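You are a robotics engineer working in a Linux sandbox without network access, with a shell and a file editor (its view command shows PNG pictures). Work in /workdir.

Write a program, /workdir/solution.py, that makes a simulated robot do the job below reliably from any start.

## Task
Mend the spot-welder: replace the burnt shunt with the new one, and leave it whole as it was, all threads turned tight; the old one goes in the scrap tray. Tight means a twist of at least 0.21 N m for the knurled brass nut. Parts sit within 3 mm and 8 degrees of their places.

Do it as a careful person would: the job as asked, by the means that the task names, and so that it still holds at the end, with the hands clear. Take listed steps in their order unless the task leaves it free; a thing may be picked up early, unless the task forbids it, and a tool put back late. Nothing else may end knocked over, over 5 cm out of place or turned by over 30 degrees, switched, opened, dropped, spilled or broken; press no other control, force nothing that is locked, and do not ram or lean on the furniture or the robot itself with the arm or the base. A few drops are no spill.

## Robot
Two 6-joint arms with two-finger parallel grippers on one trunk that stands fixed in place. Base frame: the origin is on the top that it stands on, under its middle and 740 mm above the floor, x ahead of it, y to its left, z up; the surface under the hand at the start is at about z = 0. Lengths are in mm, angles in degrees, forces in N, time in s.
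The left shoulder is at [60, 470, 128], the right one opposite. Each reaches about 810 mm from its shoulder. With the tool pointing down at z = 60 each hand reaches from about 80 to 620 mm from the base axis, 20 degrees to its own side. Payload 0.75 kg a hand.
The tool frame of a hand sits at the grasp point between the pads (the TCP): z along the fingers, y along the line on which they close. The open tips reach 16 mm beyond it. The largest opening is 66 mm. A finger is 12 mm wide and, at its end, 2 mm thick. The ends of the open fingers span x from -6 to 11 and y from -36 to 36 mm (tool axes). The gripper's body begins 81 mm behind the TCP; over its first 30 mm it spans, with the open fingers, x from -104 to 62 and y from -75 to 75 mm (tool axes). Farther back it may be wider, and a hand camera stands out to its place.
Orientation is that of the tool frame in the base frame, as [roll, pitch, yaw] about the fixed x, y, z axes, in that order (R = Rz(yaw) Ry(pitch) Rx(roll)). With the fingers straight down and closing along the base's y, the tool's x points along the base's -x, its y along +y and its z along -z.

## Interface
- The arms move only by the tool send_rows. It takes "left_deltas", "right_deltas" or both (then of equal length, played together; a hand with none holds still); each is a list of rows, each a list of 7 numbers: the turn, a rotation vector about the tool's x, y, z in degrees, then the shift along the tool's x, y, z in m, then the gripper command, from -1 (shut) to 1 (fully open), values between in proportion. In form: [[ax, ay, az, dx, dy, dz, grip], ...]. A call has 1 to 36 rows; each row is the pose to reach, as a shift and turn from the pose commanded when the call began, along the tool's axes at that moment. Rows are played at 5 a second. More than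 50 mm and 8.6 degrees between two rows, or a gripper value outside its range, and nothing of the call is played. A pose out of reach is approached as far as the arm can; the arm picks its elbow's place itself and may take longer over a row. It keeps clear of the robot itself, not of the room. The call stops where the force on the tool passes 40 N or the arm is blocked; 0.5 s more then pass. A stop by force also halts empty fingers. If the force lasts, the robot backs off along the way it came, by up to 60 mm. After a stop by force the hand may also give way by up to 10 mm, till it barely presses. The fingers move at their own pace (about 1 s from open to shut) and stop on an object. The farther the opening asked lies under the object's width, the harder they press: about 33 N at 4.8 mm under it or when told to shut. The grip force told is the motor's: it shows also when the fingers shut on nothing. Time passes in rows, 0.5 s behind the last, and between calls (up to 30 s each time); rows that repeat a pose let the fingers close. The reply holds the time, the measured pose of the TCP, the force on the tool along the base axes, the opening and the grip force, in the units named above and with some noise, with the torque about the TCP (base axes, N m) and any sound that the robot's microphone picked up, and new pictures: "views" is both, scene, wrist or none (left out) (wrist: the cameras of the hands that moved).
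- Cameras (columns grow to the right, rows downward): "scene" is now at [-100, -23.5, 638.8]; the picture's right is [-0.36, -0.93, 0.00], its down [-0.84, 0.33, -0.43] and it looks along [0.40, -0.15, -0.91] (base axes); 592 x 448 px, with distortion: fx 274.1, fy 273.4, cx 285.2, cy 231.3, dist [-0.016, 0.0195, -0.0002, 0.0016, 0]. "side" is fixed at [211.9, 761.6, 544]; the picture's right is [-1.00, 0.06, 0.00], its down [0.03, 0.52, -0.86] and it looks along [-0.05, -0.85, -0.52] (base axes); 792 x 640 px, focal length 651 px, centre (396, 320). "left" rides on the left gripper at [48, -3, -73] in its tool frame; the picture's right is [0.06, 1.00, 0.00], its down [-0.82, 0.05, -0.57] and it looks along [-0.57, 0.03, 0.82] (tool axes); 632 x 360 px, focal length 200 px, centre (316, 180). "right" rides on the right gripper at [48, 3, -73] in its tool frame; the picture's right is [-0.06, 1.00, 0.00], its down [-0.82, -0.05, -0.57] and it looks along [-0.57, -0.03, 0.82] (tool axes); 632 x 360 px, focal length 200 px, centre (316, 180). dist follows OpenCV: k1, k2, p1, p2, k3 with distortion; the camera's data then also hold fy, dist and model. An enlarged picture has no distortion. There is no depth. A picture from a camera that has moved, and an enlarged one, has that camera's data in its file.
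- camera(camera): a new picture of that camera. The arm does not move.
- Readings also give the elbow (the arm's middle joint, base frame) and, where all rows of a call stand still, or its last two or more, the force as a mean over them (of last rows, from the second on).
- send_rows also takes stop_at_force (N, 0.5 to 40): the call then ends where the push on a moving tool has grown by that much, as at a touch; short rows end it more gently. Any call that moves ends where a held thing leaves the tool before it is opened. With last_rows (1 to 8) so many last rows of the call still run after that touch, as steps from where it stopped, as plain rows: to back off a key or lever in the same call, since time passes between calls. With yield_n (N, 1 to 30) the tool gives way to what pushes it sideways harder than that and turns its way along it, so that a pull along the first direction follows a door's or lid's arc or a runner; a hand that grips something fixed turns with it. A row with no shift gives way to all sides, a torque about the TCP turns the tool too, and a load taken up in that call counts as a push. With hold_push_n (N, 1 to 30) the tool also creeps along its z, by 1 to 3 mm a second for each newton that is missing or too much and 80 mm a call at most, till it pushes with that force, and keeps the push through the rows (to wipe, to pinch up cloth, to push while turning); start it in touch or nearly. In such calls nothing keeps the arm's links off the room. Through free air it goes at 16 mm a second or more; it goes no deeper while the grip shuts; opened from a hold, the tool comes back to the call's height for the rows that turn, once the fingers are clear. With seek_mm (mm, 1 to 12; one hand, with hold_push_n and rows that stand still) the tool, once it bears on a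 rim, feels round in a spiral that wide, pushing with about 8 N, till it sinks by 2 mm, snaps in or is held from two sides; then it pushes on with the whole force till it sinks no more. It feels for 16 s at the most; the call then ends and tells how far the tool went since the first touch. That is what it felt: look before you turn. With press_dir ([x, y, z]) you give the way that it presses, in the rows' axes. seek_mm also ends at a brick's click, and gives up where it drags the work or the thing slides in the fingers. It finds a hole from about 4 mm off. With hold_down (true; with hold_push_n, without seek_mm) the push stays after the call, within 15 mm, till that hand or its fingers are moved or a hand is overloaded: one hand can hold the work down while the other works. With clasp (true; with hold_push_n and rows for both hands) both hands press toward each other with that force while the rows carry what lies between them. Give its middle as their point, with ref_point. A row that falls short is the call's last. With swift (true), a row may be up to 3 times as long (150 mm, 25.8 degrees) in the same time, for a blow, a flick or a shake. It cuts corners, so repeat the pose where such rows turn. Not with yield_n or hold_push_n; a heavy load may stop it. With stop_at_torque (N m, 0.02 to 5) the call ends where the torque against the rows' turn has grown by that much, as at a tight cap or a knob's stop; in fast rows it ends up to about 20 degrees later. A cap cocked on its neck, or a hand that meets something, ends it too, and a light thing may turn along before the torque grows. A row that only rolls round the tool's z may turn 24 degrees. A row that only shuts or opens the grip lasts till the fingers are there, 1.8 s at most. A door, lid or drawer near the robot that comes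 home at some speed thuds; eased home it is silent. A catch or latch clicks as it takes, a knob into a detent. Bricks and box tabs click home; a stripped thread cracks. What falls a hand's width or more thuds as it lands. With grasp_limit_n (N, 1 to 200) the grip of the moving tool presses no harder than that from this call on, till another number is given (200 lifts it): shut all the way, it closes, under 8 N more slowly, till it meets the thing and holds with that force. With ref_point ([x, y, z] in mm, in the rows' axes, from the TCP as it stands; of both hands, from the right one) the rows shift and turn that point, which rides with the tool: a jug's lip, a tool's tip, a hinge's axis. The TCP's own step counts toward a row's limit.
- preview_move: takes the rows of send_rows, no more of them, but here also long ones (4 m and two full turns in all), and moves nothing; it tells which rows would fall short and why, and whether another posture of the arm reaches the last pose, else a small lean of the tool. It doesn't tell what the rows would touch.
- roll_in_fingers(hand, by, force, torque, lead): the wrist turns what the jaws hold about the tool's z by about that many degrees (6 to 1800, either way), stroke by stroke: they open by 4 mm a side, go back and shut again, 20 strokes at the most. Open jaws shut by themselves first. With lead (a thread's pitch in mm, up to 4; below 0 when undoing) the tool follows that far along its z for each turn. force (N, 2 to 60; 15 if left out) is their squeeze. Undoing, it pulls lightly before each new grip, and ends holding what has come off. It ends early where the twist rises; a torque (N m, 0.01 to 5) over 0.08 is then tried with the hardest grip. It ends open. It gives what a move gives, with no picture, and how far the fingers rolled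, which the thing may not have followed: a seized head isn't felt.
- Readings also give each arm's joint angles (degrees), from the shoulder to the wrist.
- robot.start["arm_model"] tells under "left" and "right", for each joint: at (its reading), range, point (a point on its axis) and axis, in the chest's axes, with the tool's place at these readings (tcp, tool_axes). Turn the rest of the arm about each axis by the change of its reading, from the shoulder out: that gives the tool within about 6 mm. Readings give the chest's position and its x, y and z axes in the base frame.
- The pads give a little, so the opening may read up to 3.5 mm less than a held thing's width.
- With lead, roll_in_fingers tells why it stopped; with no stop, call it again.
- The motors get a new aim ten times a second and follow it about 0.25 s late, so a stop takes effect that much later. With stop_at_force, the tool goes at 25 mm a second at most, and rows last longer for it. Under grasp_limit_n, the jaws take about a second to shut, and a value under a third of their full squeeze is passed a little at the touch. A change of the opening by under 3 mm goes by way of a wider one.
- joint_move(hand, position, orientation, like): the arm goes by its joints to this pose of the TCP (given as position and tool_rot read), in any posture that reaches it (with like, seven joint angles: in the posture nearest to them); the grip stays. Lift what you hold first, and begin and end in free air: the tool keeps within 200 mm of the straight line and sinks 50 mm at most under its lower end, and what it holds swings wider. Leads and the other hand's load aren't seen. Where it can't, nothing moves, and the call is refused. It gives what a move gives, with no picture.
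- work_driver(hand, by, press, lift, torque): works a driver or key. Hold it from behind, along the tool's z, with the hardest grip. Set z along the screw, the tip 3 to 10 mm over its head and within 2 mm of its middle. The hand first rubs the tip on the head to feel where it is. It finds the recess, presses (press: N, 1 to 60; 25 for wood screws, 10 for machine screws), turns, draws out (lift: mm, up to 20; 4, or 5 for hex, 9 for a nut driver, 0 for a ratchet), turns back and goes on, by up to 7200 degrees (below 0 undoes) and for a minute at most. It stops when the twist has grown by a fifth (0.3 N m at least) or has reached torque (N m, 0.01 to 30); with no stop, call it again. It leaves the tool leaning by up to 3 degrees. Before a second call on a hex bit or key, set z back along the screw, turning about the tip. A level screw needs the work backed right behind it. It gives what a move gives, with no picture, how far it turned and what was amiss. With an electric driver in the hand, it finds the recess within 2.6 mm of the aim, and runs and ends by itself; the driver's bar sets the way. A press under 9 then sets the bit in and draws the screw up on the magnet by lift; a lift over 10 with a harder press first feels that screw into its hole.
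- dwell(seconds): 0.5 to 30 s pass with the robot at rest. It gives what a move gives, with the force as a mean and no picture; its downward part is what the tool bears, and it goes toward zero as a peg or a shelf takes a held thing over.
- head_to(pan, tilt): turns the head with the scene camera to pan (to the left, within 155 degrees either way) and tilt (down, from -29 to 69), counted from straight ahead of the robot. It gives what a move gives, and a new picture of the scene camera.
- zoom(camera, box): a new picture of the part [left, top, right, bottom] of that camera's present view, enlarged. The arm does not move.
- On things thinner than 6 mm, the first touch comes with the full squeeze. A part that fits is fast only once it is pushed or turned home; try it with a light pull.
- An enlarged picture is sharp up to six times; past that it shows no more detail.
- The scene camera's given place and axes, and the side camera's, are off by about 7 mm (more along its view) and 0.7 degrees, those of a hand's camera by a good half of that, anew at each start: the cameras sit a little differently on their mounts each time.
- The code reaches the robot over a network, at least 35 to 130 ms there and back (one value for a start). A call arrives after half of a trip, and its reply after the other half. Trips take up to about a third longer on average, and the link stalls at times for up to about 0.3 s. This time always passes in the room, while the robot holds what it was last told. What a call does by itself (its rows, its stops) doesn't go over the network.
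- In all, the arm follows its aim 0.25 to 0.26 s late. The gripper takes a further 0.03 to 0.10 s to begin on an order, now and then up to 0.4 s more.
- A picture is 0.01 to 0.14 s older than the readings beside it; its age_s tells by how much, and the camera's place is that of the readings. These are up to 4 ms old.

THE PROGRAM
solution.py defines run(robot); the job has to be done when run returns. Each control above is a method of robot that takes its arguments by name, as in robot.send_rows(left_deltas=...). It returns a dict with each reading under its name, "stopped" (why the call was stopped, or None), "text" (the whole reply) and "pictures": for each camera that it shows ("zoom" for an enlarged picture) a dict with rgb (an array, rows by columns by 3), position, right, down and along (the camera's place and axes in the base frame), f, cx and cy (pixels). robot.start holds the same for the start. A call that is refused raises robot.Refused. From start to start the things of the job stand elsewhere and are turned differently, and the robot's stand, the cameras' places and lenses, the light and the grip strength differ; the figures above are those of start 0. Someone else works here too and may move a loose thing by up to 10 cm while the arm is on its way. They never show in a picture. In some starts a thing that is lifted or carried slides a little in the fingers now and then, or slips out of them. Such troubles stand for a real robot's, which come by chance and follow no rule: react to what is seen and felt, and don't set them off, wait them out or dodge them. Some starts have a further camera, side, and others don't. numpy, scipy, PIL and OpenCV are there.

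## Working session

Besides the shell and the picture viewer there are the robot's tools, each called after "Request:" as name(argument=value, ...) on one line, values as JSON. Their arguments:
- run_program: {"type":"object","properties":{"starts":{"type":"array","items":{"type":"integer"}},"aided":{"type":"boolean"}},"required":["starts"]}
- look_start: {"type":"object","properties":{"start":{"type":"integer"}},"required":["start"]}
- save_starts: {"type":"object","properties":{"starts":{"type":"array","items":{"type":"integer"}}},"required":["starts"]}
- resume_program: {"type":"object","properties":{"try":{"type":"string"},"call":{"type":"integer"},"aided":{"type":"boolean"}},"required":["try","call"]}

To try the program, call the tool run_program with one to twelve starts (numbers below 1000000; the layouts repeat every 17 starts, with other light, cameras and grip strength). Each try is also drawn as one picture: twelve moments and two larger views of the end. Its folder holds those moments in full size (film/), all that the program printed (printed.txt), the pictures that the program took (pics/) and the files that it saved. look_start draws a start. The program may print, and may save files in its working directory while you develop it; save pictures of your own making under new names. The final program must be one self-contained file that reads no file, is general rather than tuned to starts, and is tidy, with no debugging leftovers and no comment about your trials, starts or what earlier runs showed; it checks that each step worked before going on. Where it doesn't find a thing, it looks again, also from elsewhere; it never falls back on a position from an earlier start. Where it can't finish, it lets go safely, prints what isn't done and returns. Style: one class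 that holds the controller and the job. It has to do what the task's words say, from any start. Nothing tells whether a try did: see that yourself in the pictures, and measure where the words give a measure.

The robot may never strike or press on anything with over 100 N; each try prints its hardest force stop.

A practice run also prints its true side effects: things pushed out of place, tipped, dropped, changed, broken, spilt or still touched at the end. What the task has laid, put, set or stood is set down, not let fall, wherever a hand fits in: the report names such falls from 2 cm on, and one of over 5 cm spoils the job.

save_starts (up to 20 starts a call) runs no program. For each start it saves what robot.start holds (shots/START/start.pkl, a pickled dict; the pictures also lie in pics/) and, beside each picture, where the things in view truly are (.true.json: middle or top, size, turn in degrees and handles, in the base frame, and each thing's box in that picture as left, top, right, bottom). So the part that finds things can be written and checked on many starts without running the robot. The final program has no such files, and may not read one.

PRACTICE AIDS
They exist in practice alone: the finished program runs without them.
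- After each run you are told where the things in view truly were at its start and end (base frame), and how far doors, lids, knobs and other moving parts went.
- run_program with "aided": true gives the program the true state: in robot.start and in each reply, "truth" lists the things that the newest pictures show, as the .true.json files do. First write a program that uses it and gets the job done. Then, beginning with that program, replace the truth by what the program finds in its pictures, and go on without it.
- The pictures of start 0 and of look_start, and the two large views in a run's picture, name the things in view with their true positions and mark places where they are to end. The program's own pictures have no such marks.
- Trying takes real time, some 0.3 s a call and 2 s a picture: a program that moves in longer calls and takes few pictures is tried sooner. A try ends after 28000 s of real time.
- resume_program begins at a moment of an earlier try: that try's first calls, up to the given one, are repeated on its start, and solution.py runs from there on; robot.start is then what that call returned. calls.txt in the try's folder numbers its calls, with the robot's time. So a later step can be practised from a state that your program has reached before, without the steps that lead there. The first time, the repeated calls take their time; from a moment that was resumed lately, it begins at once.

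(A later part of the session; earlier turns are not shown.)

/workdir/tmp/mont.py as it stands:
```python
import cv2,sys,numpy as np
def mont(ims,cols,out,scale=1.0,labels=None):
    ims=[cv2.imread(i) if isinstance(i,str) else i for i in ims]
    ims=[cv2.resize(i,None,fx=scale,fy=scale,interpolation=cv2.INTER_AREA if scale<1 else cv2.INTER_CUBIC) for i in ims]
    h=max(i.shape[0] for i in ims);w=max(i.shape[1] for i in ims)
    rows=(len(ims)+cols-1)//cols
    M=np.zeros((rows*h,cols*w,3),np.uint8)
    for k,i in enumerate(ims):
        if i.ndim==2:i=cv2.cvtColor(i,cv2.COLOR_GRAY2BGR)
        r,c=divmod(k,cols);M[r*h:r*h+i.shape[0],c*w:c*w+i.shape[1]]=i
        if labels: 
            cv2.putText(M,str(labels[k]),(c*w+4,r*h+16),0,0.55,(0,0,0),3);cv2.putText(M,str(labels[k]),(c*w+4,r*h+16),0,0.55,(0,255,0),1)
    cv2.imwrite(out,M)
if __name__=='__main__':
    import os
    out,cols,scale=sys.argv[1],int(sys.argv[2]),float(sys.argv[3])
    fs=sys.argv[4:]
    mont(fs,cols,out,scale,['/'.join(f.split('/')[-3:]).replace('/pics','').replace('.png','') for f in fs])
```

```bash
cd /workdir; cat runs/008_start4/out.txt; python3 tmp/mont.py tmp/m.png 2 0.85 runs/008_start4/snap*.jpg
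```

```text
[2] fit 1 find_welder share 0.69 506 moved [ 0.03 -0.26 -0.51 0.37 4.57 -0.43] sd [0.28 0.43 0.19 0.58 0.29 0.99]
[4] fit 2 find_welder share 0.65 574 moved [ 0. 0.27 0.25 -0.79 0.29 0.66] sd [0.06 0.09 0.04 0.12 0.06 0.2 ]
[4] welder [163.58 44.86 0. ] -0.25258894622930667
[5] R swing<run  t 9.6 [ -57.1 -249.6 215.5] z [ 0.7 -0.8] F [1.8, 4.4, 3.8] Tz 0.05 w 66.1 0.1 q6 81.1 
[6] L swing<run  t 15.1 [-107. 179.4 197. ] z [1.2 0.7] F [1.5, -5.0, 2.1] Tz -0.04 w 66.1 0.1 q6 91.7 
[7] fit 3 calibrate_mount share 0.93 99 moved [-0.07 -0.41 -0.11 -0.06 -0.03 0.24] sd [0.2 0.21 0.05 0.07 0.05 0.12]
[7] True [ 52.23 -3.07 -81.59]
[8] L swing<run  t 17.8 [-31.2 123.8 195.6] z [1.1 1.1] F [-1.8, 5.0, -1.6] Tz 0.06 w 66.1 0.1 q6 76.8 
[9] fit 4 sight share 0.81 348 moved [ 0.12 -0.38 2.48 2.67 -1.43 -1.3 ] sd [0.1 0.2 0.05 0.15 0.19 0.4 ]
[9] fit 5 sight share 0.81 347 moved [ 0.13 -0.38 0.48 2.54 -0.46 -1.29] sd [0.1 0.2 0.05 0.15 0.19 0.4 ]
[10] L swing<run  t 21.2 [ -1.6 68.7 161.4] z [0.8 0.7] F [-3.1, 5.6, -1.4] Tz 0.04 w 66.1 0.0 q6 42.6 
[11] fit 6 sight share 0.75 296 moved [ 0.08 0.55 0.09 0.01 -0.89 0.57] sd [0.13 0.18 0.1 0.15 0.17 0.27]
[11] fit 7 sight share 0.75 296 moved [ 0.08 0.55 0.09 0.01 -0.89 0.57] sd [0.13 0.18 0.1 0.15 0.17 0.27]
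[12] L swing<run  t 24.7 [ -0.2 64.8 150.1] z [1. 0.3] F [0.0, 1.4, 1.0] Tz -0.06 w 66.1 0.1 q6 76.8 
[13] fit 8 sight share 0.76 269 moved [-0.2 0.31 0.13 0.71 0.51 -0.36] sd [0.09 0.13 0.04 0.1 0.22 0.26]
[14] L glide<settle  t 26.4 [ 3.5 66.1 118.7] z [0.7 0.8] F [-0.1, -1.6, 3.1] Tz -0.04 w 66.1 0.1 q6 76.8 
[15] L glide<settle  t 27.2 [ -1.3 65.4 118.2] z [-0.2 0.5] F [2.2, -5.4, 0.6] Tz 0.05 w 66.1 0.1 q6 76.8 
[16] L glide<settle  t 28.1 [ -1. 64.3 122.8] z [ 0.1 -0.5] F [-0.3, -2.6, -1.7] Tz 0.11 w 66.1 0.0 q6 76.5 
[17] L set_grip<run  t 29.3 [ -0.9 64.2 123. ] z [ 0.1 -0.6] F [0.3, -1.0, -0.7] Tz 0.04 w 46.0 0.0 q6 76.4 
[18] fit 9 sight share 0.79 231 moved [-0.11 0.22 0.07 0.05 0.11 -0.32] sd [0.11 0.11 0.04 0.09 0.24 0.26]
[19] fit 10 run share 0.60 76 moved [ 0.02 -0.07 0. -0.04 -0.16 0.62] sd [0.19 0.18 0.1 0.1 0.06 0.19]
[20] L glide<settle  t 30.9 [ 0.4 65.4 98.9] z [-0. 0.3] F [-0.3, -0.5, 1.9] Tz 0.01 w 46.0 0.0 q6 76.2 
[21] fit 11 sight share 0.80 198 moved [0.04 0.02 0.08 0.42 0.09 0.32] sd [0.25 0.14 0.04 0.09 0.27 0.33]
[23] truth new shunt [318.0, 439.0, 26.0] yaw 50.0 tilt 0 [0.0, 51.0]
[23] truth pressure collar [163.0, 105.0, 74.0] yaw -90.0 tilt 0 [68.0, 79.0]
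[23] truth pressure collar [163.0, -25.0, 74.0] yaw -90.0 tilt 0 [68.0, 79.0]
[23] truth knurled brass nut [163.0, 105.0, 88.0] yaw -90.0 tilt 0 [79.0, 96.0]
[23] truth knurled brass nut [163.0, -25.0, 88.0] yaw -90.0 tilt 0 [79.0, 96.0]
[23] truth burnt shunt [163.0, 40.0, 88.0] yaw -90.0 tilt 0 [62.0, 113.0]
[24] L set_grip<run  t 32.7 [ 0.7 64.5 98.2] z [0.1 0.2] F [-0.4, -1.1, 2.5] Tz 0.04 w 28.9 33.0 q6 76.2 
[25] fit 12 sight share 0.83 194 moved [ 0.29 0.11 0.1 -0.01 0.03 -0.2 ] sd [0.16 0.12 0.04 0.09 0.22 0.31]
[28] L run<<module><_run_code {'by': -360, 'force': 30, 'lead': -1.25} t 105.4 [ 0. 63.1 92.6] z [-0.5 0.1] F [0.3, 1.8, 0.3] Tz 0.01 w 66.1 0.0 q6 175.2  fingers rolled: -262.0 strokes: 4
[30] truth knurled brass nut [163.0, 105.0, 88.0] yaw 170.0 tilt 0 [80.0, 97.0]
[31] fit 13 sight share 0.64 131 moved [ 0.41 0.63 -0.04 -1.67 0.06 0.45] sd [0.2 0.16 0.14 0.28 0.48 0.46]
[32] L run<<module><_run_code {'by': -720, 'force': 30, 'lead': -1.25} t 170.0 [ 1.5 64.2 101.5] z [-0.8 -0.6] F [-0.1, -1.9, 1.2] Tz -0.06 w 66.1 0.1 q6 175.4  fingers rolled: -21.0 strokes: 3
[34] truth knurled brass nut [163.0, 105.0, 88.0] yaw -169.0 tilt 0 [80.0, 97.0]
[35] fit 14 sight share 0.66 143 moved [ 0.2 0.1 -0.09 -0.24 -0.38 0.16] sd [0.21 0.16 0.12 0.24 0.46 0.47]
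[36] L run<<module><_run_code {'by': -1800, 'force': 30, 'lead': -1.25} t 235.3 [ 1.2 65.2 90. ] z [-1.2 0.1] F [1.0, 0.0, 1.9] Tz -0.06 w 65.7 0.1 q6 175.4  fingers rolled: -3.0 strokes: 3
[38] truth knurled brass nut [163.0, 105.0, 88.0] yaw -167.0 tilt 0 [80.0, 97.0]
[39] fit 15 sight share 0.65 126 moved [ 0.15 0.14 -0.04 -0.42 -0.3 -0.09] sd [0.21 0.21 0.12 0.25 0.59 0.58]
[40] L run<<module><_run_code {'by': -1800, 'force': 30, 'lead': -1.25} t 308.2 [ 0.8 64.2 96. ] z [-1.4 0.3] F [0.5, -1.1, 1.2] Tz -0.03 w 66.1 0.1 q6 152.7  fingers rolled: -65.0 strokes: 3
[42] truth pressure collar [162.0, 105.0, 74.0] yaw -87.0 tilt 0 [68.0, 79.0]
[42] truth knurled brass nut [163.0, 105.0, 89.0] yaw -103.0 tilt 0 [80.0, 97.0]
[43] fit 16 sight share 0.68 157 moved [ 0.13 -0.03 0.02 0.18 -0.25 0.25] sd [0.14 0.15 0.12 0.2 0.24 0.29]
[44] L run<<module><_run_code {'by': -1800, 'force': 30, 'lead': -1.25} t 378.2 [ 1.2 63.2 86.7] z [-2.5 1.3] F [0.2, 0.9, 0.4] Tz -0.04 w 66.1 0.1 q6 175.1  fingers rolled: -241.0 strokes: 4
[46] truth pressure collar [163.0, 105.0, 74.0] yaw -87.0 tilt 0 [68.0, 79.0]
[46] truth knurled brass nut [163.0, 105.0, 90.0] yaw 138.0 tilt 0 [81.0, 98.0]
[47] fit 17 sight share 0.66 121 moved [ 0.09 0.3 0.22 0.45 -0.33 -0.26] sd [0.21 0.26 0.2 0.31 0.57 0.6 ]
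```

View /workdir/tmp/m.png

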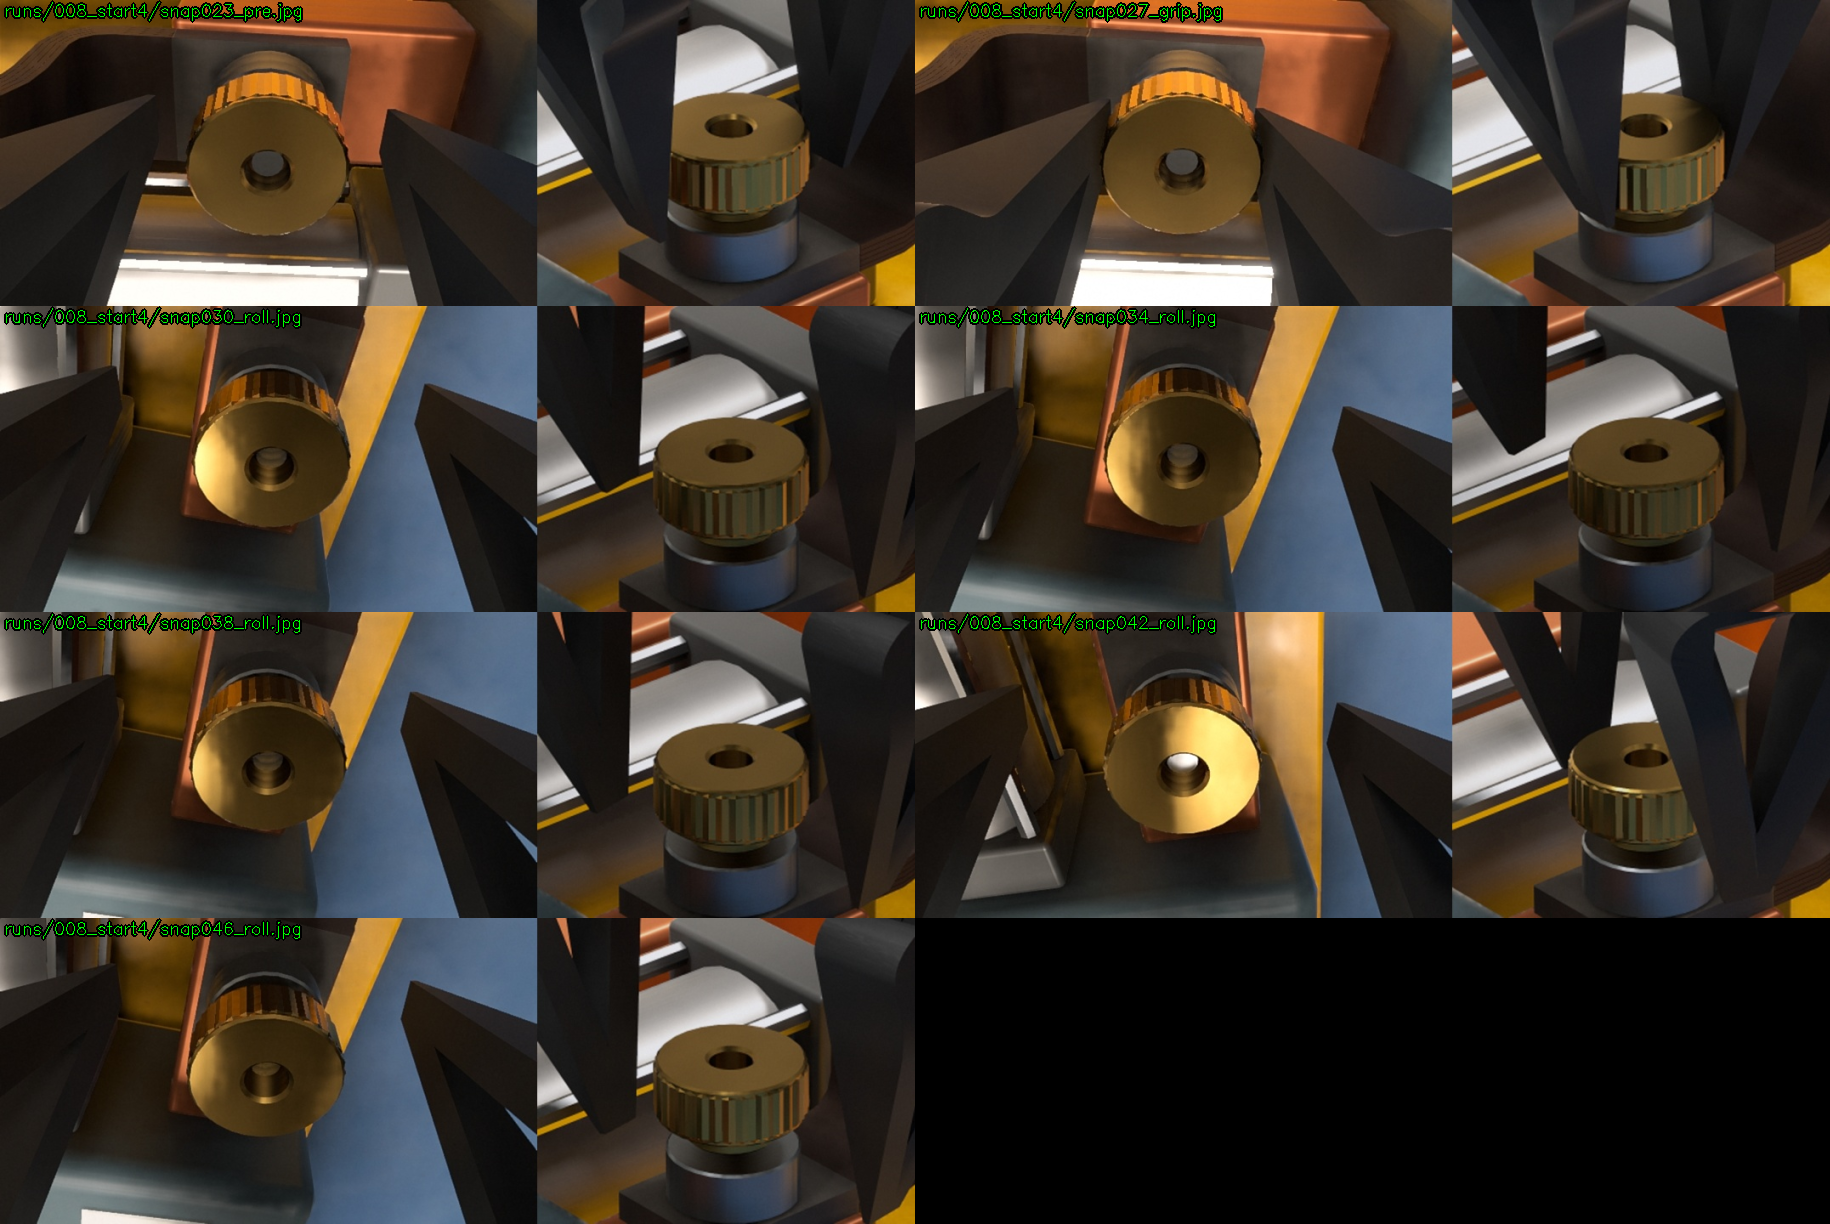

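```bash
cd /workdir && ls -la . src dev tmp runs && cat dev/mk.sh && cat src/a_head.py src/b_outline.py
```

```text
.:
total 76
drwxr-xr-x 10 agent agent  4096 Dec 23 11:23 .
drwxr-xr-x 22 root  root   4096 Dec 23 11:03 ..
drwxr-xr-x  2 agent agent  4096 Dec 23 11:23 __pycache__
drwxr-xr-x  2 agent agent  4096 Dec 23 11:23 dev
drwxr-xr-x  2 agent agent  4096 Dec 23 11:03 pics
drwxr-xr-x 13 agent agent  4096 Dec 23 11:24 runs
drwxr-xr-x 19 agent agent  4096 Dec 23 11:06 shots
-rw-r--r--  1 agent agent 36173 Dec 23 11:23 solution.py
drwxr-xr-x  2 agent agent  4096 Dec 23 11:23 src
drwxr-xr-x  3 agent agent  4096 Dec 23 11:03 start0
drwxr-xr-x  2 agent agent  4096 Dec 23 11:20 tmp

dev:
total 64
drwxr-xr-x  2 agent agent 4096 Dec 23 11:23 .
drwxr-xr-x 10 agent agent 4096 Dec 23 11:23 ..
-rw-r--r--  1 agent agent 4206 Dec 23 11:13 ba.py
-rw-r--r--  1 agent agent 2554 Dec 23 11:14 ba2.py
-rw-r--r--  1 agent agent 2460 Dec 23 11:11 base0.py
-rw-r--r--  1 agent agent 1725 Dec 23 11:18 cal1.py
-rw-r--r--  1 agent agent 1675 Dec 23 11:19 cal2.py
-rw-r--r--  1 agent agent 1529 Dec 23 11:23 exp1.py
-rw-r--r--  1 agent agent 3031 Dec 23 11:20 fin.py
-rw-r--r--  1 agent agent 4202 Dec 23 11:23 harness.py
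-rw-r--r--  1 agent agent  982 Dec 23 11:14 kin.py
-rwxr-xr-x  1 agent agent  197 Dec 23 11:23 mk.sh
-rw-r--r--  1 agent agent  468 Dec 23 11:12 ortho.py
-rw-r--r--  1 agent agent 3907 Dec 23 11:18 trk.py

runs:
total 52
drwxr-xr-x 13 agent agent 4096 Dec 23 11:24 .
drwxr-xr-x 10 agent agent 4096 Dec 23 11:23 ..
drwxr-xr-x  4 agent agent 4096 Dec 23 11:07 002_start4
drwxr-xr-x  4 agent agent 4096 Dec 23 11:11 003_start7
drwxr-xr-x  4 agent agent 4096 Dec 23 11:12 004_start0
drwxr-xr-x  4 agent agent 4096 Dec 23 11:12 004_start3
drwxr-xr-x  4 agent agent 4096 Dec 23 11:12 004_start4
drwxr-xr-x  4 agent agent 4096 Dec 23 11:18 005_start10
drwxr-xr-x  4 agent agent 4096 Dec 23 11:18 005_start12
drwxr-xr-x  4 agent agent 4096 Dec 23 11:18 005_start5
drwxr-xr-x  4 agent agent 4096 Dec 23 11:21 006_start10
drwxr-xr-x  4 agent agent 4096 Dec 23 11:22 007_start10
drwxr-xr-x  4 agent agent 4096 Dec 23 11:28 008_start4

src:
total 48
drwxr-xr-x  2 agent agent  4096 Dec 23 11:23 .
drwxr-xr-x 10 agent agent  4096 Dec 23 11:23 ..
-rw-r--r--  1 agent agent  4197 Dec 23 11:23 a_head.py
-rw-r--r--  1 agent agent  3983 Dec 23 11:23 b_outline.py
-rw-r--r--  1 agent agent  6286 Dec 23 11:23 c_vision.py
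-rw-r--r--  1 agent agent 10132 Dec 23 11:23 d_arm.py
-rw-r--r--  1 agent agent  5844 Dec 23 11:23 e_see.py

tmp:
total 6316
drwxr-xr-x  2 agent agent    4096 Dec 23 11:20 .
drwxr-xr-x 10 agent agent    4096 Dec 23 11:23 ..
-rw-r--r--  1 agent agent    5886 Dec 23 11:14 B.pkl
-rw-r--r--  1 agent agent    4602 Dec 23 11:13 T0.pkl
-rw-r--r--  1 agent agent     852 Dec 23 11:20 a.py
-rw-r--r--  1 agent agent  220975 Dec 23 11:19 cal.pkl
-rw-r--r--  1 agent agent 2217433 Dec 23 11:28 m.png
-rw-r--r--  1 agent agent 3985819 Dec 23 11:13 m2.png
-rw-r--r--  1 agent agent     976 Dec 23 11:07 mont.py
-rw-r--r--  1 agent agent    1164 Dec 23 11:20 mounts.pkl
#!/bin/bash
cd /workdir; cat src/[a-y]_*.py > solution.py
if [ -n "$1" ]; then cat dev/harness.py dev/$1.py >> solution.py; else cat src/z_*.py >> solution.py; fi
python3 -m py_compile solution.py
"""Mends the spot-welder: the burnt shunt goes to the scrap tray, the new one takes its place.

All things are found by fitting their outlines to pictures. The welder itself serves as the
target against which the cameras and the soft arms are calibrated as the work goes on.
Lengths are in mm, angles in degrees; a pose is a 4 x 4 matrix.
"""
import itertools
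from types import SimpleNamespace

import cv2
import numpy as np
from numpy.linalg import inv, norm
from scipy.spatial.transform import Rotation

# What lies on the inner side of an edge, as against its outer side.
YELLOW, COPPER, LIGHT, GREY, DARK, RED, ANY = range(7)

# The welder, seen from the point on the bench midway between its studs; x runs toward its back.
# Each block: low corner, high corner, radius of its edges, look.
PLATE = ((-50, -255, 0), (150, 235, 8), 1.2, YELLOW)
LABEL = ((-5, 126, 88.2), (35, 196, 88.2), 0, LIGHT)
BLOCKS = (
    ((-30, 112, 8), (130, 210, 88), 9, GREY),
    ((-18, 43, 36), (18, 112, 62), 1.5, COPPER),
    ((-18, -88, 36), (84, -43, 62), 1.5, COPPER),
    ((42, 96, 26), (92, 110, 76), 1.5, GREY),
    ((42, -11, 8), (92, 4, 76), 1.5, GREY),
    ((105, -188, 34), (130, 112, 65), 2, COPPER),
)
FITTINGS = (((43, 0, 27), (89, 95, 73)), ((55, -225, 40), (75, 0, 60)), ((50, -240, 30), (130, -185, 68)))
STUD_Y, STUD_TOP, STUD_RADIUS, SEAT = 65.0, 91.0, 4.0, 62.0

# The parts, seen from the middle of their underside.
NUT = SimpleNamespace(radius=14.9, rim=14.4, foot=4.5, height=17.0, bore=4.9, seat=79.0)
COLLAR = SimpleNamespace(radius=13.2, rim=12.8, foot=0.4, height=11.0, bore=4.8, seat=68.0)
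SHUNT = SimpleNamespace(half_length=82.0, half_width=15.0, tab=6.0, height=51.0, bore=4.75, seat=SEAT)

TIP = 16.0  # from the TCP to the ends of the fingers
SLACK = np.array([0.36, 0.58, 0.40, 0.15, 0.10, 0.30])  # how far friction lets each joint trail its command
FINE = np.array([0.03, 0.06, 0.06, 0.15, 0.12, 0.25])  # joint errors not worth a correction
JOINTS = [0, 1, 3, 4, 5, 6]  # the moving ones among the seven that are read


# ---------------------------------------------------------------- geometry

def frame(place=(0, 0, 0), axes=None):
    pose = np.eye(4)
    pose[:3, 3] = place
    if axes is not None:
        pose[:3, :3] = axes
    return pose


def turn(vector):
    return cv2.Rodrigues(np.radians(np.asarray(vector, float)))[0]


def rotvec(pose):
    return Rotation.from_matrix(pose[:3, :3]).as_rotvec(degrees=True)


def apply(pose, points):
    return np.asarray(points, float) @ pose[:3, :3].T + pose[:3, 3]


def unit(vectors):
    return vectors / np.maximum(norm(vectors, axis=-1, keepdims=True), 1e-9)


def offset(to, start):
    """The turn and the shift, along the outer axes, that lead from one pose to another."""
    return np.r_[rotvec(to[:3, :3] @ start[:3, :3].T), to[:3, 3] - start[:3, 3]]


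def nudge(pose, step):
    return frame(pose[:3, 3] + step[3:], turn(step[:3]) @ pose[:3, :3])


def raised(pose, by):
    return frame((0, 0, by)) @ pose


def level(place, yaw=0.0):
    return frame(place, turn((0, 0, yaw)))


def heading(pose):
    return np.degrees(np.arctan2(pose[1, 0], pose[0, 0]))


def tilt(pose):
    return np.degrees(np.arccos(np.clip(pose[2, 2], -1, 1)))


def downward(place, yaw=0.0, lean=0.0):
    """A tool pose with the fingers down. At yaw 0 its camera looks ahead; lean brings it over the TCP."""
    return frame(place, turn((0, 0, yaw)) @ np.diag([-1.0, 1.0, -1.0]) @ turn((0, lean, 0)))


def corners(low, high):
    return np.array(list(itertools.product(*zip(low, high))), float)


def grid(*spans):
    """All combinations of values from -half to half, for each (half, step)."""
    axes = [np.arange(-int(half / step), int(half / step) + 1) * step for half, step in spans]
    return np.stack(np.meshgrid(*axes), -1).reshape(-1, len(spans))


def behind(points, eye, low, high):
    """Which points a box hides from the eye."""
    way = eye - points
    way[abs(way) < 1e-6] = 1e-6
    first, second = (np.asarray(low) - points) / way, (np.asarray(high) - points) / way
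    enter, leave = np.minimum(first, second).max(1), np.maximum(first, second).min(1)
    return (enter < leave) & (leave > 0) & (enter < 1)


# ---------------------------------------------------------------- outlines
# An outline holds what an eye sees of a thing's edges, as rows of: point, outward normal, look.

def edge(points, along, outward, eye, look):
    normals = unit(np.cross(along, eye - points))
    normals *= np.where((normals * outward).sum(1) < 0, -1, 1)[:, None]
    return np.c_[points, normals, np.full(len(points), look)]


def line(start, end, outward, eye, look, step):
    start, end = np.asarray(start, float), np.asarray(end, float)
    count = max(1, int(norm(end - start) / step))
    points = start + np.outer((np.arange(count) + 0.5) / count, end - start)
    return edge(points, end - start, outward, eye, look)


def circle(centre, radius, eye, count, side=0, look=ANY):
    """A level circle; side 1 keeps the part whose wall faces the eye, -1 the rest."""
    angles = np.arange(count) * 2 * np.pi / count
    outward = np.c_[np.cos(angles), np.sin(angles), np.zeros(count)]
    points = centre + radius * outward
    rows = edge(points, np.cross((0, 0, 1), outward), outward, eye, look)
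    return rows[side * ((eye - points) * outward).sum(1) >= 0]


def flanks(centre, radius, height, eye, step):
    """The two straight edges of an upright cylinder."""
    way = (eye - centre)[:2]
    bearing, spread = np.arctan2(way[1], way[0]), np.arccos(min(1.0, radius / max(norm(way), 1e-6)))
    rows = [np.zeros((0, 7))]
    for angle in (bearing - spread, bearing + spread) if spread > 0.3 else ():
        outward = np.array([np.cos(angle), np.sin(angle), 0])
        foot = centre + radius * outward
        rows.append(line(foot, foot + (0, 0, height), outward, eye, ANY, step))
    return np.vstack(rows)


def block_outline(low, high, radius, look, eye, step=4.0):
    bounds = {-1: np.array(low, float) + radius, 1: np.array(high, float) - radius}
    rows = [np.zeros((0, 7))]
    for a, side_b, side_c in itertools.product(range(3), (-1, 1), (-1, 1)):
        b, c = (a + 1) % 3, (a + 2) % 3
        start, end, outward = np.zeros((3, 3))
        start[[a, b, c]] = bounds[-1][a], bounds[side_b][b], bounds[side_c][c]
        end[[a, b, c]] = bounds[1][a], start[b], start[c]
        outward[[b, c]] = side_b, side_c
        facing = (eye - start) * outward
        if facing[b] * facing[c] < 0 and end[a] - start[a] > step:
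            rows.append(line(start, end, outward, eye, look, step))
            rows[-1][:, :3] += radius * rows[-1][:, 3:6]
    return np.vstack(rows)


def unhidden(rows, eye, boxes):
    for low, high in boxes:
        rows = rows[~behind(rows[:, :3], eye, low, high)]
    return rows


def welder_outline(eye):
    solids = [(np.add(block[0], -1), np.add(block[1], 1)) for block in BLOCKS] + list(FITTINGS)
    rows = [block_outline(*LABEL, eye, 3.0), unhidden(block_outline(*PLATE, eye, 5.0), eye, solids)]
    for index, block in enumerate(BLOCKS):
        others = solids[:index] + solids[index + 1:]
        rows.append(unhidden(block_outline(*block, eye, 2.0 if index in (1, 2) else 4.0), eye, others))
    return np.vstack(rows)


def ring_outline(shape, eye):
    top, foot = np.array([0, 0, shape.height]), np.array([0, 0, shape.foot])
    wall = shape.height - shape.foot - 0.5
    return np.vstack([circle(top, shape.rim, eye, 60), circle(top, shape.bore, eye, 30),
                      circle(foot, shape.radius, eye, 60, side=1), flanks(foot, shape.radius, wall, eye, 2.0)])


def fingers_outline(opening, eye):
    rows = []
    for side in (-1, 1):
        for start, end, outward in (((7.0, -0.1, 16), (-1.0, -0.1, 16), (0, -1, 0)),
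                                    ((8.2, 2.1, 15), (13.2, 13.4, -10), (0.3, 1, 0.5)),
                                    ((-2.7, 0.12, 14), (-16.3, 3.96, -24), (0, -1, 0))):
            start, end = (np.array([start, end]) + (0, opening / 2, 0)) * (1, side, 1)
            rows.append(line(start, end, np.multiply(outward, (1, side, 1)), eye, DARK, norm(end - start) / 18))
    return np.vstack(rows)
```

```bash
cd /workdir && cat src/c_vision.py src/d_arm.py
```

```text
# ---------------------------------------------------------------- fitting outlines to pictures

def project(picture, points):
    """Pixels of points that are given in the camera's frame."""
    return picture.centre + picture.focal * points[..., :2] / np.maximum(points[..., 2:], 3.0)


def sample(image, pixels):
    pixels = pixels.astype(np.float32)
    return cv2.remap(image, pixels[..., 0], pixels[..., 1], cv2.INTER_LINEAR, borderMode=cv2.BORDER_REPLICATE)


def tones(colours):
    """How much colours have of each look."""
    red, green, blue = np.moveaxis(colours, -1, 0)
    warm = (red - blue) / (red + blue + 30)
    copper = 2.5 * (red - green - 0.5 * np.maximum(green - blue, 0)) / (red + green + 30)
    light = 0.7 * np.log(red + green + blue + 30)
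    return np.stack([warm, copper, light, -warm, -light, (red - green) / (red + green + 30)], -1)


def contrast(inner, outer, looks):
    """How well the colours on the two sides of edges suit their looks."""
    change = tones(inner) - tones(outer)
    change = np.concatenate([change, norm(change[..., :3], axis=-1, keepdims=True)], -1)
    return np.take_along_axis(change, np.broadcast_to(looks, change.shape[:-1])[..., None], -1)[..., 0]


def in_view(picture, points):
    pixels = project(picture, points)
    size = np.array(picture.clear.shape[::-1])
    index = np.clip(pixels, 0, size - 1).astype(int)
    inside = (points[..., 2] > 20) & (pixels > 3).all(-1) & (pixels < size - 4).all(-1)
    return inside & (picture.clear[index[..., 1], index[..., 0]] > 0)


def seen_edges(picture, pose, outline, blockers=()):
    """The outline's rows that no blocker (pose, low corner, high corner) hides."""
    eye = picture.pose[:3, 3]
    rows = outline(apply(inv(pose), eye))
    for place, low, high in blockers:
        rows = rows[~behind(apply(inv(place) @ pose, rows[:, :3]), apply(inv(place), eye), low, high)]
    return rows


def search(picture, poses, outline, shifts, blur, blockers=()):
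    """Tries each pose with each shift. Gives the pose whose outline has most contrast, and that contrast."""
    smooth = cv2.GaussianBlur(picture.image, (0, 0), blur / 2)
    moves = shifts @ picture.pose[:3, :3]
    best, best_score = poses[0], -1.0
    for pose in poses:
        rows = seen_edges(picture, pose, outline, blockers)
        rows = rows[::1 + len(rows) // 200]
        if not len(rows):
            continue
        local = inv(picture.pose) @ pose
        points = apply(local, rows[:, :3]) + moves[:, None]
        pixels, across = project(picture, points), blur * unit((rows[:, 3:6] @ local[:3, :3].T)[:, :2])
        values = contrast(sample(smooth, pixels - across), sample(smooth, pixels + across), rows[:, 6].astype(int))
        shown = in_view(picture, points)
        scores = (np.tanh(np.maximum(values, -0.1) / 0.45) * shown).sum(1) / (0.75 * shown.sum(1) + 0.25 * len(rows))
        if scores.max() > best_score:
            best, best_score = frame(shifts[scores.argmax()]) @ pose, scores.max()
    return best, best_score


def edges_near(picture, pixels, normals, looks, reach):
    """For each pixel, the distances along its normal to the edges that suit its look."""
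    steps = np.arange(-reach - 3, reach + 3.01, 0.5)
    lines = pixels[:, None] + steps[:, None] * normals[:, None]
    sideways = normals[:, None, ::-1] * (-1, 1)
    colours = np.mean([sample(picture.image, lines + k * sideways) for k in range(-2, 3)], 0)
    colours = cv2.GaussianBlur(colours, (7, 1), 1.0)
    slope = 2 * norm(np.gradient(colours, axis=1), axis=2)
    before, here, after = slope[:, 5:-7], slope[:, 6:-6], slope[:, 7:-5]
    good = (here >= before) & (here > after) & (here > 4)
    good &= contrast(colours[:, 2:-10], colours[:, 10:-2], looks[:, None]) > 0.13
    good &= here > 0.3 * (here * good).max(1, keepdims=True)
    return np.where(good, steps[6:-6] + 0.25 * (before - after) / np.minimum(before - 2 * here + after, -1e-6), 1e3)


def fit(pictures, pose, outline, doubt, reaches, blockers=(), prior=None):
    """Moves a pose till its outline lies on the pictures' edges.

    doubt tells how far the turn and the shift may be from the prior. The result holds the pose,
    the share and the count of the edge points that were found, and the pose's covariance.
    """
    prior = pose if prior is None else prior
    stiffness = np.diag(1 / np.square(doubt, dtype=float))
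    result = SimpleNamespace(pose=pose, share=0.0, count=0, spread=inv(stiffness))
    for reach in reaches:
        views = []
        for picture in pictures:
            rows, local = seen_edges(picture, pose, outline, blockers), inv(picture.pose) @ pose
            rows = rows[in_view(picture, apply(local, rows[:, :3]))]
            if len(rows):
                pixels = project(picture, apply(local, rows[:, :3]))
                normals = unit((rows[:, 3:6] @ local[:3, :3].T)[:, :2])
                found = edges_near(picture, pixels, normals, rows[:, 6].astype(int), reach)
                views.append((picture, rows[:, :3], normals, found + (pixels * normals).sum(1)[:, None]))
        if not views:
            return result
        for step in range(5):
            errors, slopes = [], []
            for picture, points, normals, found in views:
                local = apply(inv(picture.pose) @ pose, points)
                gaps = found - (project(picture, local) * normals).sum(1)[:, None]
                errors.append(np.take_along_axis(gaps, abs(gaps).argmin(1)[:, None], 1)[:, 0])
                pull = np.c_[normals, -(normals * local[:, :2]).sum(1) / local[:, 2]] * picture.focal / local[:, 2:]
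                pull = pull @ picture.pose[:3, :3].T
                slopes.append(np.c_[np.radians(np.cross(points @ pose[:3, :3].T, pull)), pull])
            errors, slopes = np.concatenate(errors), np.vstack(slopes)
            scale = max(0.9, reach / 2 * 0.7 ** step)
            weights = 0.5 / (scale * (1 + (errors / scale) ** 2)) ** 2
            spread = inv(slopes.T @ (slopes * weights[:, None]) + stiffness)
            pose = nudge(pose, spread @ (slopes.T @ (weights * errors) - stiffness @ offset(pose, prior)))
        hits = abs(errors) < 1.3
        result = SimpleNamespace(pose=pose, share=hits.mean(), count=hits.sum(), spread=spread)
    return result


class WelderRepair:
    """The controller of the two arms and the job that they do."""

    def __init__(self, robot):
        self.robot = robot
        self.state = dict(robot.start)
        self.left, self.right = self.make_arm("left", 1), self.make_arm("right", -1)
        self.welder = None
        self.scene_pose = None
        self.lenses = dict(robot.start["pictures"])
        self.parts = []

    def call(self, control, **arguments):
        reply = getattr(self.robot, control)(**arguments)
        if control != "zoom":
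            self.state.update(reply)
        return reply

    # ------------------------------------------------------------ the arms' model

    def make_arm(self, name, side):
        model, chest = self.state["arm_model"][name], np.array(self.state["chest position"])
        arm = SimpleNamespace(
            name=name, side=side, opening=66.0, load=None, sightings=[], weights=None,
            zero=np.array(model["at"])[JOINTS], limits=np.array(model["range"])[JOINTS],
            points=np.array(model["point"])[JOINTS] + chest, axes=unit(np.array(model["axis"])[JOINTS]),
            home=frame(model["tcp"] + chest, Rotation.from_matrix(np.transpose(model["tool_axes"])).as_matrix()))
        arm.command = self.joints(arm)
        arm.mount = inv(self.reading(arm)) @ self.told_pose(self.state["pictures"][name])
        return arm

    def reading(self, arm):
        angles = self.state[arm.name + "_tool_rot"]
        return frame(self.state[arm.name + "_position"], Rotation.from_euler("xyz", angles, degrees=True).as_matrix())

    def width(self, arm):
        return self.state[arm.name + "_gripper_width"]

    def joints(self, arm):
        """The joint angles, refined by the tool's pose, which is read more finely."""
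        return self.inverse(arm, self.reading(arm), np.array(self.state[arm.name + "_joint angles"])[JOINTS])

    @staticmethod
    def forward(arm, joints):
        """The pose that is read at these joint angles, and its Jacobian."""
        pose, axes, points = np.eye(4), [], []
        for axis, point, angle in zip(arm.axes, arm.points, joints - arm.zero):
            axes.append(pose[:3, :3] @ axis)
            points.append(apply(pose, point))
            rotation = turn(axis * angle)
            pose = pose @ frame(point - rotation @ point, rotation)
        pose = pose @ arm.home
        return pose, np.c_[axes, np.radians(np.cross(axes, pose[:3, 3] - points))].T

    def inverse(self, arm, goal, joints):
        for _ in range(40):
            pose, jacobian = self.forward(arm, joints)
            step = np.linalg.solve(jacobian.T @ jacobian + 1e-3 * np.eye(6), jacobian.T @ offset(goal, pose))
            joints = joints + step * min(1.0, 20 / max(abs(step).max(), 1e-9))
            if abs(step).max() < 1e-3:
                break
        return joints

    def posture(self, arm, joints):
        """A posture with the ways in which joint offsets, sag and the arm's footing can displace the tool."""
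        pose, jacobian = self.forward(arm, joints)
        lever = pose[:3, 3] - arm.points[0]
        footing = np.eye(6)
        footing[3:, :3] = np.radians(np.cross(np.eye(3), lever)).T
        sag = jacobian * jacobian[5] * (0, 0.08, 0.1, 0.4, 0.4, 0)
        causes = np.c_[jacobian * (1.5, 1, 1, 2, 1.5, 2), footing * (0.5, 0.5, 0.5, 10, 10, 3), sag]
        heavy = arm.load if arm.load is not None and arm.load.shape is SHUNT else None
        return SimpleNamespace(joints=joints, pose=pose, causes=causes, heavy=heavy, age=len(arm.sightings))

    @staticmethod
    def kinship(a, b):
        """The covariance of the tool's displacements in two postures."""
        near = np.exp(-0.5 * norm((a.joints - b.joints) / (25, 25, 25, 25, 25, 80)) ** 2)
        shared = near + 0.003 * min(a.age, b.age) + 2.0 * (a.heavy is not None and a.heavy is b.heavy)
        return a.causes @ b.causes.T + shared * np.diag(np.square([0.25, 0.25, 0.15, 1.0, 1.0, 1.2]))

    def learn(self, arm, pose, spread):
        """Takes in a sighting of the tool's true pose (Gaussian process regression over the postures)."""
        sighting = self.posture(arm, self.joints(arm))
        sighting.error = offset(pose, sighting.pose)
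        sighting.row = [self.kinship(sighting, other) for other in arm.sightings + [sighting]]
        sighting.row[-1] += spread + np.diag(np.square([0.08] * 3 + [0.1] * 3))
        arm.sightings.append(sighting)
        count = len(arm.sightings)
        blocks = [[arm.sightings[i].row[j] if j <= i else arm.sightings[j].row[i].T for j in range(count)]
                  for i in range(count)]
        arm.weights = np.linalg.solve(np.block(blocks), np.concatenate([each.error for each in arm.sightings]))

    def displacement(self, arm, joints):
        if not arm.sightings:
            return np.zeros(6)
        here = self.posture(arm, joints)
        return np.hstack([self.kinship(here, other) for other in arm.sightings]) @ arm.weights

    def tool(self, arm):
        """Where the tool truly is."""
        return nudge(self.reading(arm), self.displacement(arm, self.joints(arm)))

    def solve(self, arm, goal):
        """The joint angles, elbow up, at which the tool truly is at the goal; None if there are none."""
        way = goal[:3, 3] - 200 * goal[:3, 2] - arm.points[1]
        if norm(way) > 598:
            return None
        waist = -arm.side * np.degrees(np.arctan2(way[1], way[0]))
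        joints = np.array([waist, 10.0, 90.0, 0.0, 80.0, 0.0])
        pose, jacobian = self.forward(arm, joints)
        joints[5] = offset(goal, pose)[:3] @ jacobian[:3, 5]
        joints = self.inverse(arm, goal, joints)
        for _ in range(2):
            joints[5] = (joints[5] + 180) % 360 - 180
            aim = nudge(goal, -self.displacement(arm, joints))
            joints = self.inverse(arm, aim, joints)
        within = (joints > arm.limits[:, 0] + 2).all() and (joints < arm.limits[:, 1] - 2).all()
        return joints if within and norm(offset(aim, self.forward(arm, joints)[0])) < 0.1 else None

    # ------------------------------------------------------------ moving

    def play(self, arm, commands, **options):
        """Sends joint commands as rows. Tells whether they were played to the end."""
        grip = float(np.clip(arm.opening / 33 - 1, -1, 1))
        for first in range(0, len(commands), 36):
            origin, batch = inv(self.forward(arm, arm.command)[0]), commands[first:first + 36]
            steps = [origin @ self.forward(arm, joints)[0] for joints in batch]
            rows = [[*rotvec(step).tolist(), *(step[:3, 3] / 1000).tolist(), grip] for step in steps]
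            reply = self.call("send_rows", **{arm.name + "_deltas": rows}, **options)
            if reply["stopped"] or "hold_push_n" in options:
                arm.command = self.joints(arm)
                return not reply["stopped"]
            arm.command = batch[-1]
        return True

    def reach(self, arm, goal):
        joints = self.solve(arm, goal)
        if joints is None:
            raise RuntimeError(f"the {arm.name} hand cannot reach {np.round(goal[:3, 3])}")
        return joints

    def glide(self, arm, goal, pace=8.0, **options):
        """Goes straight to the goal, each joint's command leading by what its friction holds back."""
        start, before = self.reading(arm), self.joints(arm)
        way = offset(self.forward(arm, self.reach(arm, goal))[0], start)
        count = int(np.ceil(max(norm(way[3:]) / pace, norm(way[:3]) / 4, 1e-3)))
        lead, joints, placed, commands = arm.command - before, before, before, []
        for share in np.arange(1, count + 1) / count:
            joints = self.inverse(arm, nudge(start, way * share), joints)
            sense = np.sign(joints - placed) * (abs(joints - placed) > FINE)
            lead = np.where(sense, sense * np.clip(lead * sense, 0.85 * SLACK, 1.5 * SLACK), 0.8 * lead)
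            placed = np.where(sense, joints, placed)
            commands.append(placed + lead)
        if not self.play(arm, commands, **options):
            return False
        after = self.joints(arm)
        lag, moved = arm.command - after, (abs(after - before) > 0.1) & ((after - before) * sense > 0)
        lag = np.where(moved, 0.7 * lag + 0.3 * sense * SLACK, lag)
        arm.command = after + np.clip(lag, -1.5 * SLACK, 1.5 * SLACK)
        return True

    def settle(self, arm, goal, sideways=0.6, upright=1.2, pace=8.0):
        """Glides to the goal and corrects till the tool is within the bounds. Tells whether it got there."""
        for _ in range(9):
            miss = offset(goal, self.tool(arm))
            if norm(miss[3:5]) < sideways and abs(miss[5]) < upright and norm(miss[:3]) < max(0.7, sideways / 2):
                return True
            if not self.glide(arm, goal, pace):
                return False
        return False

    def swing(self, arm, goal):
        """Travels through free air to a goal at about the same height, easing in and out."""
        before, after = self.joints(arm), self.reach(arm, goal)
        start, end = self.forward(arm, before)[0], self.forward(arm, after)[0]
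        path = [self.forward(arm, before + share * (after - before))[0] for share in np.linspace(0, 1, 9)]
        steps = np.array([offset(b, a) for a, b in zip(path, path[1:])])
        count = 2 + int(8 * max(norm(steps[:, 3:], axis=1).max() / 20, norm(steps[:, :3], axis=1).max() / 4.8))
        commands = []
        for share in (1 - np.cos(np.pi * np.arange(1, count + 1) / count)) / 2:
            joints = before + share * (after - before)
            pose = self.forward(arm, joints)[0]
            pose[2, 3] = max(pose[2, 3], start[2, 3] + share * (end[2, 3] - start[2, 3]))
            commands.append(self.inverse(arm, pose, joints))
        if not self.play(arm, commands):
            raise RuntimeError(f"the {arm.name} arm was stopped on its way: {self.state['stopped']}")

    def set_grip(self, arm, opening, **options):
        arm.opening = opening
        relaxed = (arm.command + self.joints(arm)) / 2
        self.play(arm, [relaxed] * 3, **options)
```

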